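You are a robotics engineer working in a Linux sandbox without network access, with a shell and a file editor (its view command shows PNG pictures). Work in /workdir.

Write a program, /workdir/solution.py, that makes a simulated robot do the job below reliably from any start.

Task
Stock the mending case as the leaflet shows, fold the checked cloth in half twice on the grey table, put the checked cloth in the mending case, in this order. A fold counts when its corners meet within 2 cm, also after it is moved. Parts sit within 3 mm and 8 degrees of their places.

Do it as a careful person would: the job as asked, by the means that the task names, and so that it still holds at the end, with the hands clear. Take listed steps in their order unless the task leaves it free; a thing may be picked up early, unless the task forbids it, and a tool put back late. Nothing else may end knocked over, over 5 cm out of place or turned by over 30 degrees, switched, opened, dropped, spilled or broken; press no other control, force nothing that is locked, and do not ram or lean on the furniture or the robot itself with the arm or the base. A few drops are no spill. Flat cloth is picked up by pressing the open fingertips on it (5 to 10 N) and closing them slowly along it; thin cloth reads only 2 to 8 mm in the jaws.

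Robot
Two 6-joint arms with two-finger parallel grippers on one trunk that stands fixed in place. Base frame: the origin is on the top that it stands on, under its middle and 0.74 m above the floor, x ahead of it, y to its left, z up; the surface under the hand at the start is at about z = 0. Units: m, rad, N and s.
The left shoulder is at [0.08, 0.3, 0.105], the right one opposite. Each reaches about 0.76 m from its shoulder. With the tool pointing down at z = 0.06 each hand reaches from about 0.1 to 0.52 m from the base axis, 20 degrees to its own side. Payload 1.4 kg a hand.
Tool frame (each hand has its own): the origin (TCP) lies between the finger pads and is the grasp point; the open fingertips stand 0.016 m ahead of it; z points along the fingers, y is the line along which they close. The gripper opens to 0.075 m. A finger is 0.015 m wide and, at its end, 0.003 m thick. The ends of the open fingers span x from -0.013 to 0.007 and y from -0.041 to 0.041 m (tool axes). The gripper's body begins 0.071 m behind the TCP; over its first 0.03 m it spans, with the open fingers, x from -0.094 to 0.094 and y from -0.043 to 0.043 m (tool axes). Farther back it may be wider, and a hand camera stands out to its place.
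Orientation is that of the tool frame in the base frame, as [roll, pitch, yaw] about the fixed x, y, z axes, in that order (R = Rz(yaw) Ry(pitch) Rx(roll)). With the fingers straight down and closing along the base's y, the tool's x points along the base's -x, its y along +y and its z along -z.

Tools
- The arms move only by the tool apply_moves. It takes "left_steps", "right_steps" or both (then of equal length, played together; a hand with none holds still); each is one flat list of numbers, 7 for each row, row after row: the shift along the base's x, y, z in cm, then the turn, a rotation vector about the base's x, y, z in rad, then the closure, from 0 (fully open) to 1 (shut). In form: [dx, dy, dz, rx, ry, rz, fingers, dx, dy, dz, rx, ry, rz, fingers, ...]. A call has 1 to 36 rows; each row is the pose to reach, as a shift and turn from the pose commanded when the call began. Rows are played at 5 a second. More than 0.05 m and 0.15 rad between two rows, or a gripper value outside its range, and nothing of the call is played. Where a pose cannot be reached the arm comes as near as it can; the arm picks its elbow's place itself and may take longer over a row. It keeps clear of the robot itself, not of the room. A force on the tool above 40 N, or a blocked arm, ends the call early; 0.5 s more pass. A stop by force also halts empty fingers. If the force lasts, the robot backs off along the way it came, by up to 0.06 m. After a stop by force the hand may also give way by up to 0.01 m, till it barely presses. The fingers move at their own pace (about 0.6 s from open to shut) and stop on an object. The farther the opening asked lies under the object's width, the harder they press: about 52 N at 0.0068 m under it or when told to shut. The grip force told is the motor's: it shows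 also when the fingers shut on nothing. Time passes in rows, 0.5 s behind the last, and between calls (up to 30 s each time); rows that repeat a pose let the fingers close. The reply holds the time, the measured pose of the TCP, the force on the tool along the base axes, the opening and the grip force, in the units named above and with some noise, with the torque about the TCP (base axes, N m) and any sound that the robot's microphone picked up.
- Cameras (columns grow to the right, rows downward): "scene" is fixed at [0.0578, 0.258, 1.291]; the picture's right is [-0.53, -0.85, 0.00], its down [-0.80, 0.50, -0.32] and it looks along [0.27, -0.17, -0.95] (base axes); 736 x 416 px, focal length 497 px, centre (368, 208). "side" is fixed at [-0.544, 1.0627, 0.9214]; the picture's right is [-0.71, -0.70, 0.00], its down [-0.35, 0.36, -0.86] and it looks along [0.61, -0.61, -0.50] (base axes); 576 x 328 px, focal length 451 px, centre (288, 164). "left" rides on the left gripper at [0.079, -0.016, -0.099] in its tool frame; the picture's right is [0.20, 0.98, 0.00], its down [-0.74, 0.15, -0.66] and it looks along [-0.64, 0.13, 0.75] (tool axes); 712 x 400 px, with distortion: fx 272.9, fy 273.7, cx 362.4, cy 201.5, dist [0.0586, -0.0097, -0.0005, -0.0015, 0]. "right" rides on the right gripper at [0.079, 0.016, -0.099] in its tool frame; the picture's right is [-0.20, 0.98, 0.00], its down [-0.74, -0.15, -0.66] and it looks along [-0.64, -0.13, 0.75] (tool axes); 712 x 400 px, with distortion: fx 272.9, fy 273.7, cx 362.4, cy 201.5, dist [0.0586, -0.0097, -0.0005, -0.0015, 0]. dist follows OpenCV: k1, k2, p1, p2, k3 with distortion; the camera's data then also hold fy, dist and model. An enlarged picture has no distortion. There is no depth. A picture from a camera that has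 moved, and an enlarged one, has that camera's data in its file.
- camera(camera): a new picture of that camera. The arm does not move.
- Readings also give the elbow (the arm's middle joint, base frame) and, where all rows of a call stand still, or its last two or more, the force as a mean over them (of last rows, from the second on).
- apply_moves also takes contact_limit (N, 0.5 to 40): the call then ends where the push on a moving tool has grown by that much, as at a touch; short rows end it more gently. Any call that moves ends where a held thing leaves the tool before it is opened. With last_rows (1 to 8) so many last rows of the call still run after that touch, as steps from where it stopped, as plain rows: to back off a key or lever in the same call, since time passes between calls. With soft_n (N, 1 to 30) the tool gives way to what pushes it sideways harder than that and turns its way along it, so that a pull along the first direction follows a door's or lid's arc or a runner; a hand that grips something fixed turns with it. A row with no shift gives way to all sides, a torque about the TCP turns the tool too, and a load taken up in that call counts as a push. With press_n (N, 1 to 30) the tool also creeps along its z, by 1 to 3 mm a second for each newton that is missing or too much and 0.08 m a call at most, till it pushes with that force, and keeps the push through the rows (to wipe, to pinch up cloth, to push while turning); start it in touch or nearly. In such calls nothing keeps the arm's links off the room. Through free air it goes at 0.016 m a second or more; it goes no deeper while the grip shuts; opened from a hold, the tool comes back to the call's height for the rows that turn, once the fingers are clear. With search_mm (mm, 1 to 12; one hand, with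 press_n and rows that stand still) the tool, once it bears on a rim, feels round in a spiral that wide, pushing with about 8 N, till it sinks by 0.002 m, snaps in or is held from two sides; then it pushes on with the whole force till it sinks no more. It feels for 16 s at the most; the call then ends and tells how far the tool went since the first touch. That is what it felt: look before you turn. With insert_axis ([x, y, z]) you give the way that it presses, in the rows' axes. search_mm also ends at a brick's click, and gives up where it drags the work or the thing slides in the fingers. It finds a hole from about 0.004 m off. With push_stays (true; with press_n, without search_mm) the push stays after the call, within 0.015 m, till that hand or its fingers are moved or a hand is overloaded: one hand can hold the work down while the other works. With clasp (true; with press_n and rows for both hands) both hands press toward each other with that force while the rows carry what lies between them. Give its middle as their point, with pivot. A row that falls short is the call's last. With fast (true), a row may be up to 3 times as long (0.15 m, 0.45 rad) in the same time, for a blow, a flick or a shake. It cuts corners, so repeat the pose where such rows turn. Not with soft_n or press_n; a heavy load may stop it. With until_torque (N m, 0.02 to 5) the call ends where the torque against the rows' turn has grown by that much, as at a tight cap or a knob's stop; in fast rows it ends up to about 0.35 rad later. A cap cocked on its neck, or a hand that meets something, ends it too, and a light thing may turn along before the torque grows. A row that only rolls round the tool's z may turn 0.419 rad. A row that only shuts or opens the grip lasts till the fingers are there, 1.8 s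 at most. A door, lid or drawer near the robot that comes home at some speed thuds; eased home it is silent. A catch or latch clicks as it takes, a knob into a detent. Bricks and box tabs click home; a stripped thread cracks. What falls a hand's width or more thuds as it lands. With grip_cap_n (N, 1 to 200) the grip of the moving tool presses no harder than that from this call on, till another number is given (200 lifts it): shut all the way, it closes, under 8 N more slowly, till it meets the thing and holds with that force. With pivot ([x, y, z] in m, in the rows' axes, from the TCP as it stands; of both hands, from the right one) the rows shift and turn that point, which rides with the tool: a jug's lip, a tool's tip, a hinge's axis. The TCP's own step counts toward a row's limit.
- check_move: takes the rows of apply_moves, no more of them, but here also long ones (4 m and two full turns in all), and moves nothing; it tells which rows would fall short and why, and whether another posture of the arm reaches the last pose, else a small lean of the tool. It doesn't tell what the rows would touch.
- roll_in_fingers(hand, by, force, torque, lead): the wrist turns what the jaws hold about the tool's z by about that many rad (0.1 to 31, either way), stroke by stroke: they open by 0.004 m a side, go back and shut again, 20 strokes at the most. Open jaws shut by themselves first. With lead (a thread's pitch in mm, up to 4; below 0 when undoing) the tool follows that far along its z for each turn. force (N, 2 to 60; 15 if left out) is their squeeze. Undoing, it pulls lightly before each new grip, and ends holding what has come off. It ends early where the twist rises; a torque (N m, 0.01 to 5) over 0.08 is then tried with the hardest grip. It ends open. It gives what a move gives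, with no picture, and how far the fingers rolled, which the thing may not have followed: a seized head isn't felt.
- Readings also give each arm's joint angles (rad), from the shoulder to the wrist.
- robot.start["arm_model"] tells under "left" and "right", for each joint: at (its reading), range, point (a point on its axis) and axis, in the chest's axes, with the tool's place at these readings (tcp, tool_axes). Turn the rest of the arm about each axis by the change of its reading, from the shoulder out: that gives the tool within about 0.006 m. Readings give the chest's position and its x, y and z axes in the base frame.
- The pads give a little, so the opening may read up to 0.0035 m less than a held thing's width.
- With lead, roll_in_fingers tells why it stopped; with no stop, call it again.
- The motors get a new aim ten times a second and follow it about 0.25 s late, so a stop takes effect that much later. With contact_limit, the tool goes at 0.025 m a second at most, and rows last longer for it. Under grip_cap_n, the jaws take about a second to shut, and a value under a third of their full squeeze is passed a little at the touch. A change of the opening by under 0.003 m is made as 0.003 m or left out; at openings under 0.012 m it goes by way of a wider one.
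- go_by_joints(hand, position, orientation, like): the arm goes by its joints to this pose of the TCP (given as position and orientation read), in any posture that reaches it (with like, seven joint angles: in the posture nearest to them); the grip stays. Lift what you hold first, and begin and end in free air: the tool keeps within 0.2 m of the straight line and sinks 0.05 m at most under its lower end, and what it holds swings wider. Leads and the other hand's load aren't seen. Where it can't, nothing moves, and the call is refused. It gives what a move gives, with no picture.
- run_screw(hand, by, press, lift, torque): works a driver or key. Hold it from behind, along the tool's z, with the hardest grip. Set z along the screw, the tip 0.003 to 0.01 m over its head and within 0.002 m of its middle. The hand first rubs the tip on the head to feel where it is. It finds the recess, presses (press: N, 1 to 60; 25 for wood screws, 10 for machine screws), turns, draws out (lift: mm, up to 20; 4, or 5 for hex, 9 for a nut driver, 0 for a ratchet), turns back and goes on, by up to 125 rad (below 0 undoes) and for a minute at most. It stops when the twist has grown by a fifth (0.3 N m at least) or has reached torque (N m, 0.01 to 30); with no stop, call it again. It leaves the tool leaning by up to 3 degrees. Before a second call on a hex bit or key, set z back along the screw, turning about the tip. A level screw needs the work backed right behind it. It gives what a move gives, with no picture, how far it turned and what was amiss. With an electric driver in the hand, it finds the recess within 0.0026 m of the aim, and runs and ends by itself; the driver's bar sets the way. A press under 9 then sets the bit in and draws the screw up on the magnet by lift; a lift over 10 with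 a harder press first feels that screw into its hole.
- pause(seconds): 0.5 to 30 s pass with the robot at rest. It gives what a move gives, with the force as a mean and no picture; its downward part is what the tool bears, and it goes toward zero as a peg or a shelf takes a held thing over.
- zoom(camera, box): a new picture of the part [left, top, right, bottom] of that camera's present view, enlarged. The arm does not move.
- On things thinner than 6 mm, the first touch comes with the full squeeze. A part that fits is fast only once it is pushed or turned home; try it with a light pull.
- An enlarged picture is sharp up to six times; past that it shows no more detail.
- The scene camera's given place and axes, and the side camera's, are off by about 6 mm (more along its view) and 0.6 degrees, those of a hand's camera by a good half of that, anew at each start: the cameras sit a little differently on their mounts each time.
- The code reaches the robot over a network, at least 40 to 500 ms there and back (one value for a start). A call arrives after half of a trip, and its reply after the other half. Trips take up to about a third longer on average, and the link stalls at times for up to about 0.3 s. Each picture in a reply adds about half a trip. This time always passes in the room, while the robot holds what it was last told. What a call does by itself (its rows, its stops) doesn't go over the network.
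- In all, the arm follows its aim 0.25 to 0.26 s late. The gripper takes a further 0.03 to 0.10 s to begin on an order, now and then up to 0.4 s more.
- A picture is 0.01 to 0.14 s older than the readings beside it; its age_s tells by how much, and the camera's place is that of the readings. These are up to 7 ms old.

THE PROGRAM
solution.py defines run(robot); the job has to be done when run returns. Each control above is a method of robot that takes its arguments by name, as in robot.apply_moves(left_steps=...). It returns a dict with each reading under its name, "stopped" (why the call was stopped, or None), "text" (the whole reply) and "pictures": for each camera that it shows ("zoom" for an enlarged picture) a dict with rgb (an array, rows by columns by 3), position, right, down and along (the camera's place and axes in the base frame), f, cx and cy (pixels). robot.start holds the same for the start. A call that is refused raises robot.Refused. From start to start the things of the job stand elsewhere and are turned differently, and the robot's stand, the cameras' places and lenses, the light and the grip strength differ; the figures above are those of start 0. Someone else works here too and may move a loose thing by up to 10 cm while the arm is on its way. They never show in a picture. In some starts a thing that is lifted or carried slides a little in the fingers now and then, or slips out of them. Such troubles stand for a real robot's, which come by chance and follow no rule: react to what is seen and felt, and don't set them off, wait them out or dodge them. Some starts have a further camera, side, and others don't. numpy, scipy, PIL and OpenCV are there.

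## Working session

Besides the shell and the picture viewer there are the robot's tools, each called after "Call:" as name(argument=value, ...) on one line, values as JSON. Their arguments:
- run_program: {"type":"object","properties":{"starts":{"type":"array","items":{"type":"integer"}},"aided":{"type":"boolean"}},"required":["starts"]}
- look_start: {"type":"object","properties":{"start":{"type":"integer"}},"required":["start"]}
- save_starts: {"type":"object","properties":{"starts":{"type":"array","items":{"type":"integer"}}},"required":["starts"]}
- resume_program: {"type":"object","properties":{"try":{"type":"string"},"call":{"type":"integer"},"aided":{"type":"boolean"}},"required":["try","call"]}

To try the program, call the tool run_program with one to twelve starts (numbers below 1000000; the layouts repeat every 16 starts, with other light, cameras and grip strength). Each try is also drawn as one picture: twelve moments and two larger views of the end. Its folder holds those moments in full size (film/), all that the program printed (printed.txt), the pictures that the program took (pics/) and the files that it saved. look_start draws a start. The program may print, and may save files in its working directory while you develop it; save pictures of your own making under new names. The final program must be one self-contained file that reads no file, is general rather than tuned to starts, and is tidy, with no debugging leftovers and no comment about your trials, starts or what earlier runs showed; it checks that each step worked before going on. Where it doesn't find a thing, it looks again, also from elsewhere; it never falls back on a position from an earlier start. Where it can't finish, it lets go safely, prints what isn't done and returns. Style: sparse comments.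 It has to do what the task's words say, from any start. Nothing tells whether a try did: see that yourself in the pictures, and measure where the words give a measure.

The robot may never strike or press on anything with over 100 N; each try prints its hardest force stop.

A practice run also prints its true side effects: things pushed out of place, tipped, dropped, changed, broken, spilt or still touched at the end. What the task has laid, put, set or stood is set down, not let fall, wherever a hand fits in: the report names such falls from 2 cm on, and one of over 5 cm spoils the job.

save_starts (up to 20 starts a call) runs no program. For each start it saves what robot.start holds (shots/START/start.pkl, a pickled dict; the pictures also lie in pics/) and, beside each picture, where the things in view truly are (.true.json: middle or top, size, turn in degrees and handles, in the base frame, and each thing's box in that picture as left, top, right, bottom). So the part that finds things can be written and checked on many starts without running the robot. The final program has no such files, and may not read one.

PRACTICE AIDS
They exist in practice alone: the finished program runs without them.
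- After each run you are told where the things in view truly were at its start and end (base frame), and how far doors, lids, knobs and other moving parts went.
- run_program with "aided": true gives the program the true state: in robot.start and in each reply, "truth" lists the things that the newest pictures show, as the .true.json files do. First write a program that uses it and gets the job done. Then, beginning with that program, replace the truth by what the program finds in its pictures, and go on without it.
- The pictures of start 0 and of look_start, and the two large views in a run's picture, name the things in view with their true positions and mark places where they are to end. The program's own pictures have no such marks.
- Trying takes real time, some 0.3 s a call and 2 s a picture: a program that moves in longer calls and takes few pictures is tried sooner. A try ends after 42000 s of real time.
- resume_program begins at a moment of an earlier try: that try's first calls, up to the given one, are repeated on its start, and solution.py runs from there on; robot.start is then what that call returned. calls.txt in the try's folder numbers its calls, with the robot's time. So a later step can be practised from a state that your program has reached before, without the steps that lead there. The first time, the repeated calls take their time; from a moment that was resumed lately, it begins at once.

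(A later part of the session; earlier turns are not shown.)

View /workdir/v/a.png

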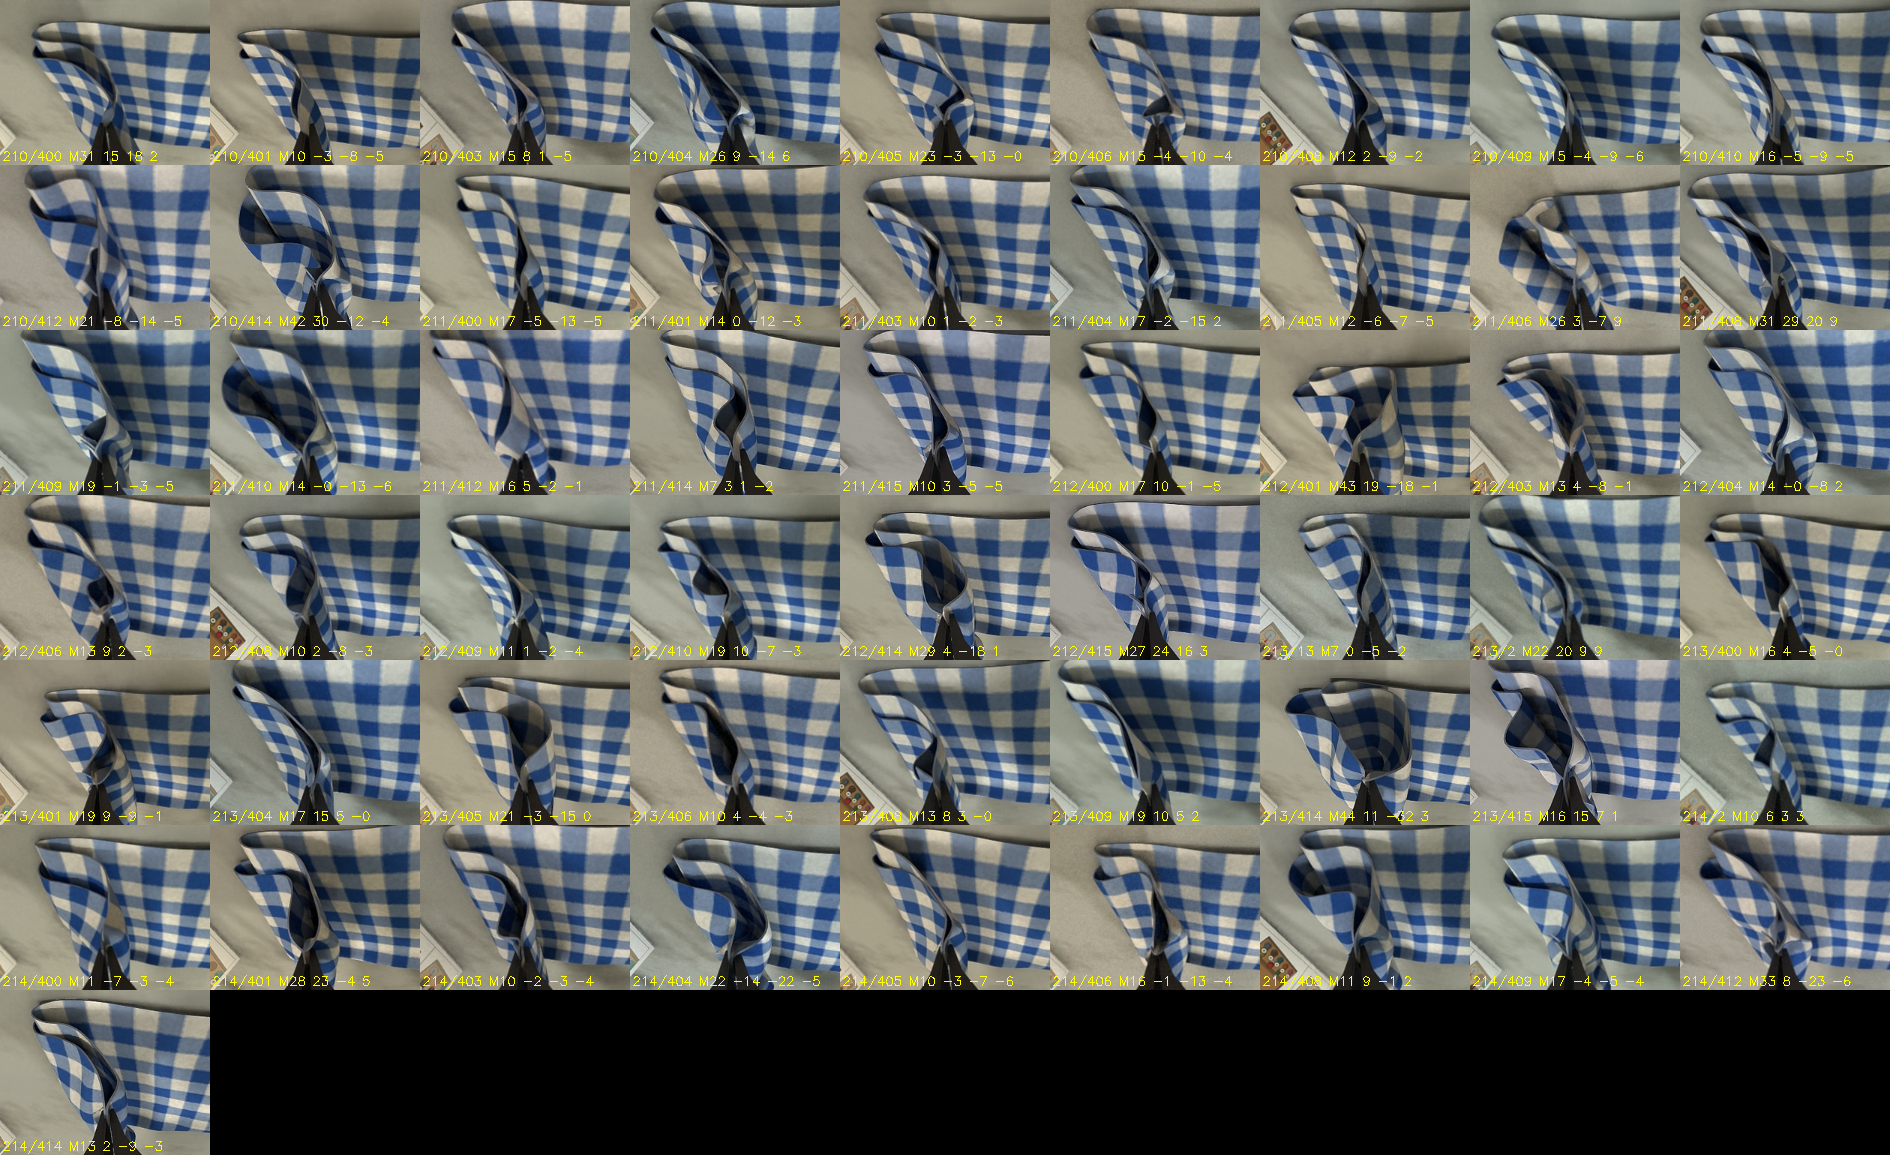

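```bash
cd /workdir; cat > t237.py <<'E'
"""t237.py RUN/START...: left and right views at lift, high, low"""
import sys,re
from devlib import *
rows=[]
for nm in sys.argv[1:]:
    name=nm.replace('/','_start'); t=open(f'runs/{name}/log.txt').read(); ims=[]; VV=runviews(name)
    for cam in ('right','left'):
      for word in ('lift','high','low'):
        n,rest=re.findall(rf'(\d+) \d+s +now {word} (.*)',t)[-1]
        if cam=='left': print(nm,word,rest)
        V=[v for v in VV if v['camera']==cam and v['n']>int(n)]
        im=cv2.imread(V[0]['file'])[0:260,170:550]; im=cv2.resize(np.clip(im*(200/np.percentile(im,98)),0,255).astype(np.uint8),(310,212)); cv2.putText(im,f'{nm} {cam} {word}',(2,205),0,.42,(0,255,255),1); ims.append(im)
    rows.append(np.hstack(ims))
cv2.imwrite('v/a.png',np.vstack(rows))
E
python3 t237.py 213/414 213/405 212/414 212/401 214/404 210/409 214/405
```

```text
213/414 lift 397,109,80 120,40,1 122,39,2 398,108,78 | 362,225,78 393,120,81
213/414 high 460,122,156 254,80,1 257,79,2 461,122,155 | 434,242,167 457,133,158
213/414 low 378,107,73 251,81,1 253,80,2 380,106,72 | 350,225,81 375,117,72
213/405 lift 402,111,86 130,33,1 129,30,3 405,102,92 | 364,228,79 397,126,82
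213/405 high 460,122,172 258,77,1 258,74,3 460,114,176 | 432,246,166 456,139,170
213/405 low 376,107,79 256,78,1 256,75,3 376,99,84 | 348,226,81 374,122,72
212/414 lift 398,112,85 123,35,1 122,34,3 397,112,84 | 360,228,78 393,125,85
212/414 high 460,125,164 267,73,1 267,71,3 459,125,164 | 432,245,167 457,136,167
212/414 low 378,110,74 262,73,1 262,71,3 377,110,73 | 348,226,80 374,120,72
212/401 lift 431,-0,66 147,-28,1 145,-31,3 429,4,83 | 405,128,75 425,29,73
212/401 high 462,2,161 251,-7,1 250,-11,3 455,5,178 | 445,133,164 454,30,168
212/401 low 375,-3,67 255,-7,1 254,-10,3 368,1,84 | 360,128,78 368,25,73
214/404 lift 430,-43,83 142,-81,1 137,-83,3 429,-42,88 | 408,77,74 429,-35,73
214/404 high 454,-43,174 243,-64,1 239,-66,3 453,-43,179 | 446,79,165 455,-35,163
214/404 low 367,-48,84 242,-64,1 238,-65,3 364,-47,89 | 361,74,78 369,-41,74
210/409 lift 431,-33,70 151,-60,1 145,-60,3 432,-34,95 | 412,102,76 429,-19,74
210/409 high 456,-33,160 248,-62,1 242,-62,2 451,-34,184 | 447,105,165 453,-20,163
210/409 low 371,-39,71 248,-62,1 242,-62,2 362,-37,94 | 361,100,76 367,-25,73
214/405 lift 400,114,98 122,34,1 117,34,2 400,110,105 | 362,232,77 395,124,91
214/405 high 460,123,173 245,71,1 240,71,2 458,118,179 | 435,250,166 458,135,168
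214/405 low 375,109,78 248,70,1 242,71,2 373,105,84 | 351,230,78 375,118,71
```

View /workdir/v/a.png

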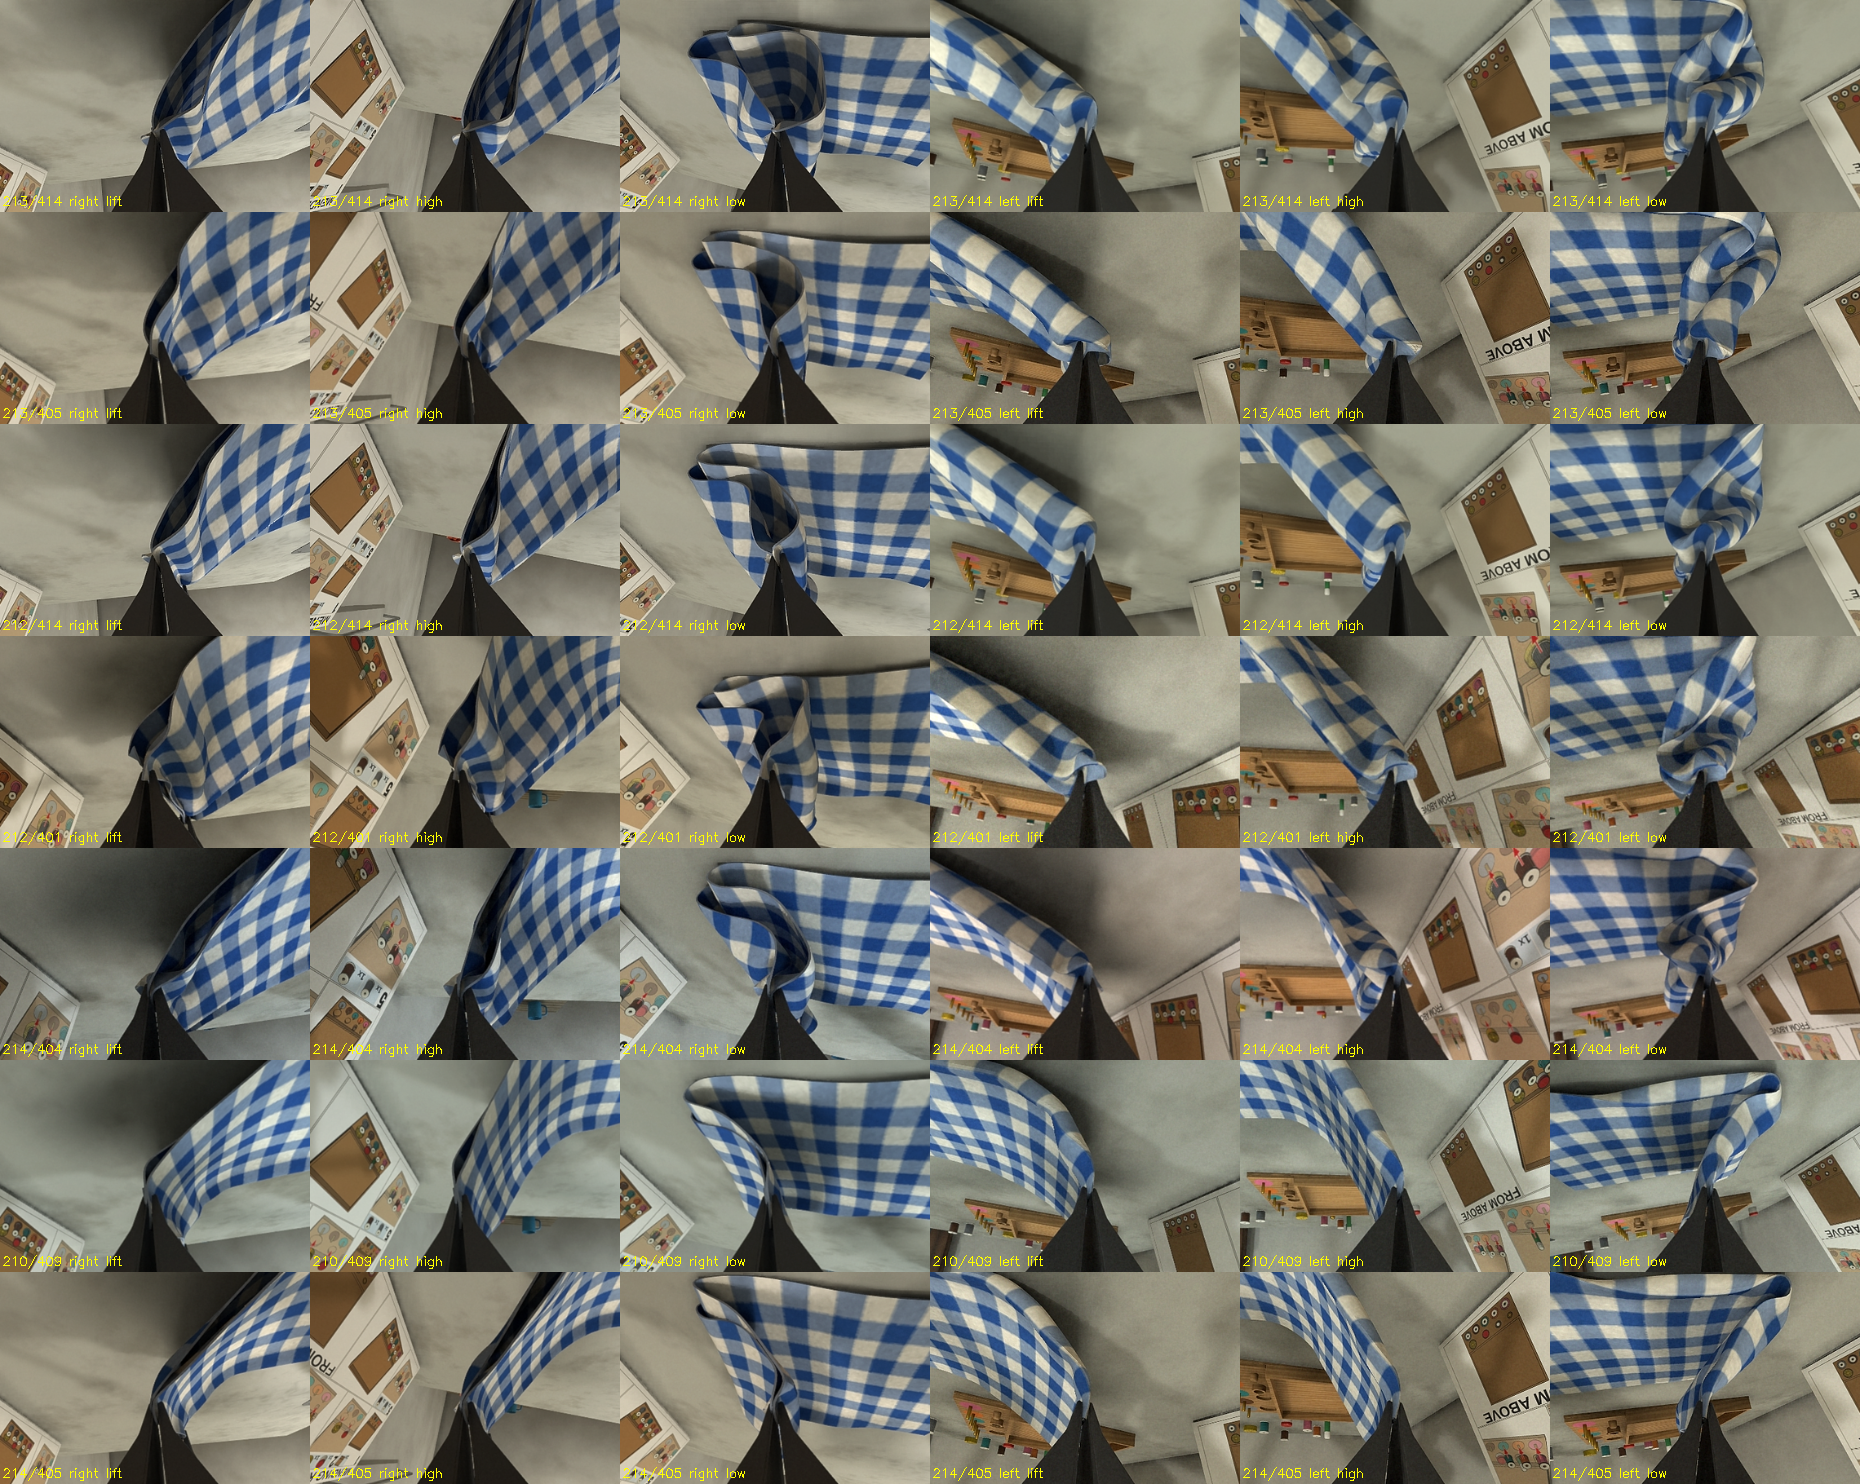

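```bash
cd /workdir; cat > t238.py <<'E'
"""t238.py WORD REGEX: left view after 'now WORD', sorted by the left tip's distance from the open edge"""
import sys; word=sys.argv[1]; sys.argv=[sys.argv[0]]+sys.argv[2:]
from t193 import rows,M,turn
from devlib import *
import re
out=[]
for r in rows:
    name=r['name'].replace('/','_start'); t=open(f'runs/{name}/log.txt').read(); t=t[t.rindex('STATE ready2'):]
    G=lambda w:turn(np.array([[float(x) for x in v.split(',')] for v in re.findall(rf'now {w} (.*)',t)[0].replace('|','').split()]),r['h'])
    p,s=G('pressed'),G('shut'); L=p[4]-p[3]; mv=s[4]-p[4]; w=float(re.findall(r'NOTE width (\S+)',t)[0]); gap=float(re.findall(r'GAP (\S+)',t)[0])
    im=None
    try:
        n=int(re.findall(rf'(\d+) \d+s +now {word}',t)[0 if word in('pressed','shut') else -1]); V=[v for v in runviews(name) if v['camera']=='left' and n<v['n']<n+3]
        im=cv2.imread(V[0]['file'])[0:230,200:520]; im=cv2.resize(np.clip(im*(200/np.percentile(im,98)),0,255).astype(np.uint8),(210,150))
        cv2.putText(im,'%s M%.0f top%.0f g%.1f'%(r['name'],M(r['a']),r['top'],gap),(2,146),0,.42,(0,255,255),1); cv2.putText(im,'x%.0f y%.0f mv%.0f,%.0f w%.0f'%(-L[0],L[1],-mv[0],mv[1],w),(2,132),0,.42,(0,255,255),1)
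    except Exception: pass
    out.append((L[1],im,-L[0],w,r['top'],M(r['a']),-mv[0],mv[1],gap))
out.sort(key=lambda o:o[0]); A=np.array([[o[0],*o[2:]] for o in out]); np.set_printoptions(precision=2,suppress=True,linewidth=200)
print('n',len(A),'y x w top M mvx mvy gap: mean',A.mean(0),'sd',A.std(0)); print('corr with top',np.corrcoef(A.T)[3]); print('corr with M',np.corrcoef(A.T)[4])
ims=[o[1] for o in out if o[1] is not None]
if ims:
    ims+=[ims[0]*0]*(-len(ims)%9); cv2.imwrite('v/a.png',np.vstack([np.hstack(ims[i:i+9]) for i in range(0,len(ims),9)]))
E
python3 t238.py none '(18[5-9]|19[0-3])_'; python3 t238.py high '21[0-4]_'
```

```text
n 59 y x w top M mvx mvy gap: mean [144.71   8.48 151.91  25.75  17.79  15.23  -2.51   2.62] sd [3.63 3.03 4.02 7.93 4.95 1.95 1.2  0.36]
corr with top [-0.05  0.33  0.43  1.    0.39 -0.07  0.08  0.11]
corr with M [ 0.11 -0.01  0.1   0.39  1.    0.18 -0.02  0.18]
n 55 y x w top M mvx mvy gap: mean [144.25  14.64 168.93  27.15  18.21  12.19  -2.56   2.46] sd [3.12 2.49 2.5  4.7  8.58 3.74 1.54 0.46]
corr with top [-0.15  0.06 -0.1   1.    0.44  0.12 -0.17  0.19]
corr with M [-0.2  -0.07 -0.16  0.44  1.    0.25  0.02  0.25]
```

View /workdir/v/a.png

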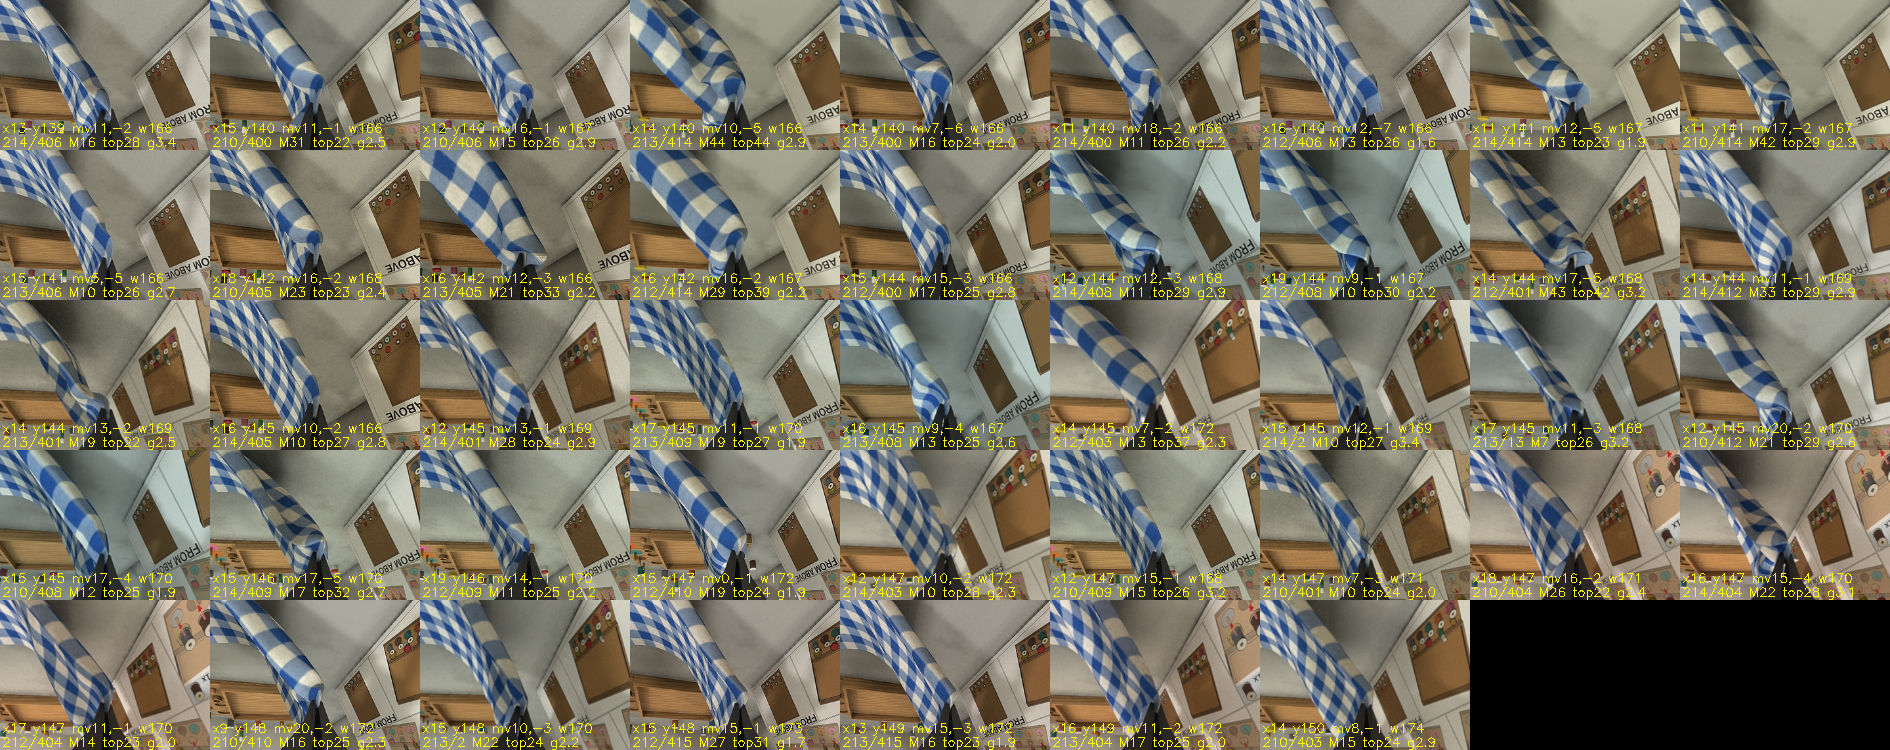

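```bash
cd /workdir; python3 t193.py '(18[5-9]|19[0-3])_' | grep before; cat > x/var.py <<'E'
A=dict(look=1,stow=1,INSETS=(.022,.025))
B=dict(look=1,stow=1,INSETS=(.018,.025))
VAR={**{n:A for n in (400,406,414,401,404,409)},**{n:B for n in (405,412,415,403,408,410)}}
E
python3 bx.py x/var.py x/c20.py; timeout 500 python3 -u mock.py 405 | grep -v "TIGHT.*\(press\|pinch\|missed\)\|folded cloth is not" | cut -c1-200 | tail -20
```

```text
  before 3-0 [-12.5   1.6   2.1] [1.3 4.2 2.1] 2-1 [-5.   5.3  1.6] [1.7 2.4 0.8]
  before 3-0 [-13.   -1.4   1.2] [1.3 2.6 0.9] 2-1 [-5.5  1.6  1.9] [1.6 3.7 1.1]
2841 lines
== 405
17 29s  slide [0.3    0.1765 0.    ] -0.2 left right [0.33 0.34 0.29 0.3 ] [0.33 0.1  0.25 0.06] expect sheet [307. 181.] 0.02 [340. 340.] 0.93
60 134s  slide [0.2404 0.135  0.    ] -1.3508 left right [0.36 0.31 0.41 0.19] [0.36 0.07 0.18 0.14] expect sheet [298. 166.] -1.29 [166. 333.] 1.00
77 171s  slide [0.2404 0.135  0.    ] -0.0643 left right [0.41 0.2  0.36 0.16] [0.18 0.13 0.12 0.11] expect sheet [249. 139.] -1.34 [166. 333.] 1.00
135 311s  slide [0.4197 0.141  0.    ] -1.5488 left [0.31 0.18 0.48 0.19] expect sheet [438. 156.] -1.49 [166. 166.] 1.00
```

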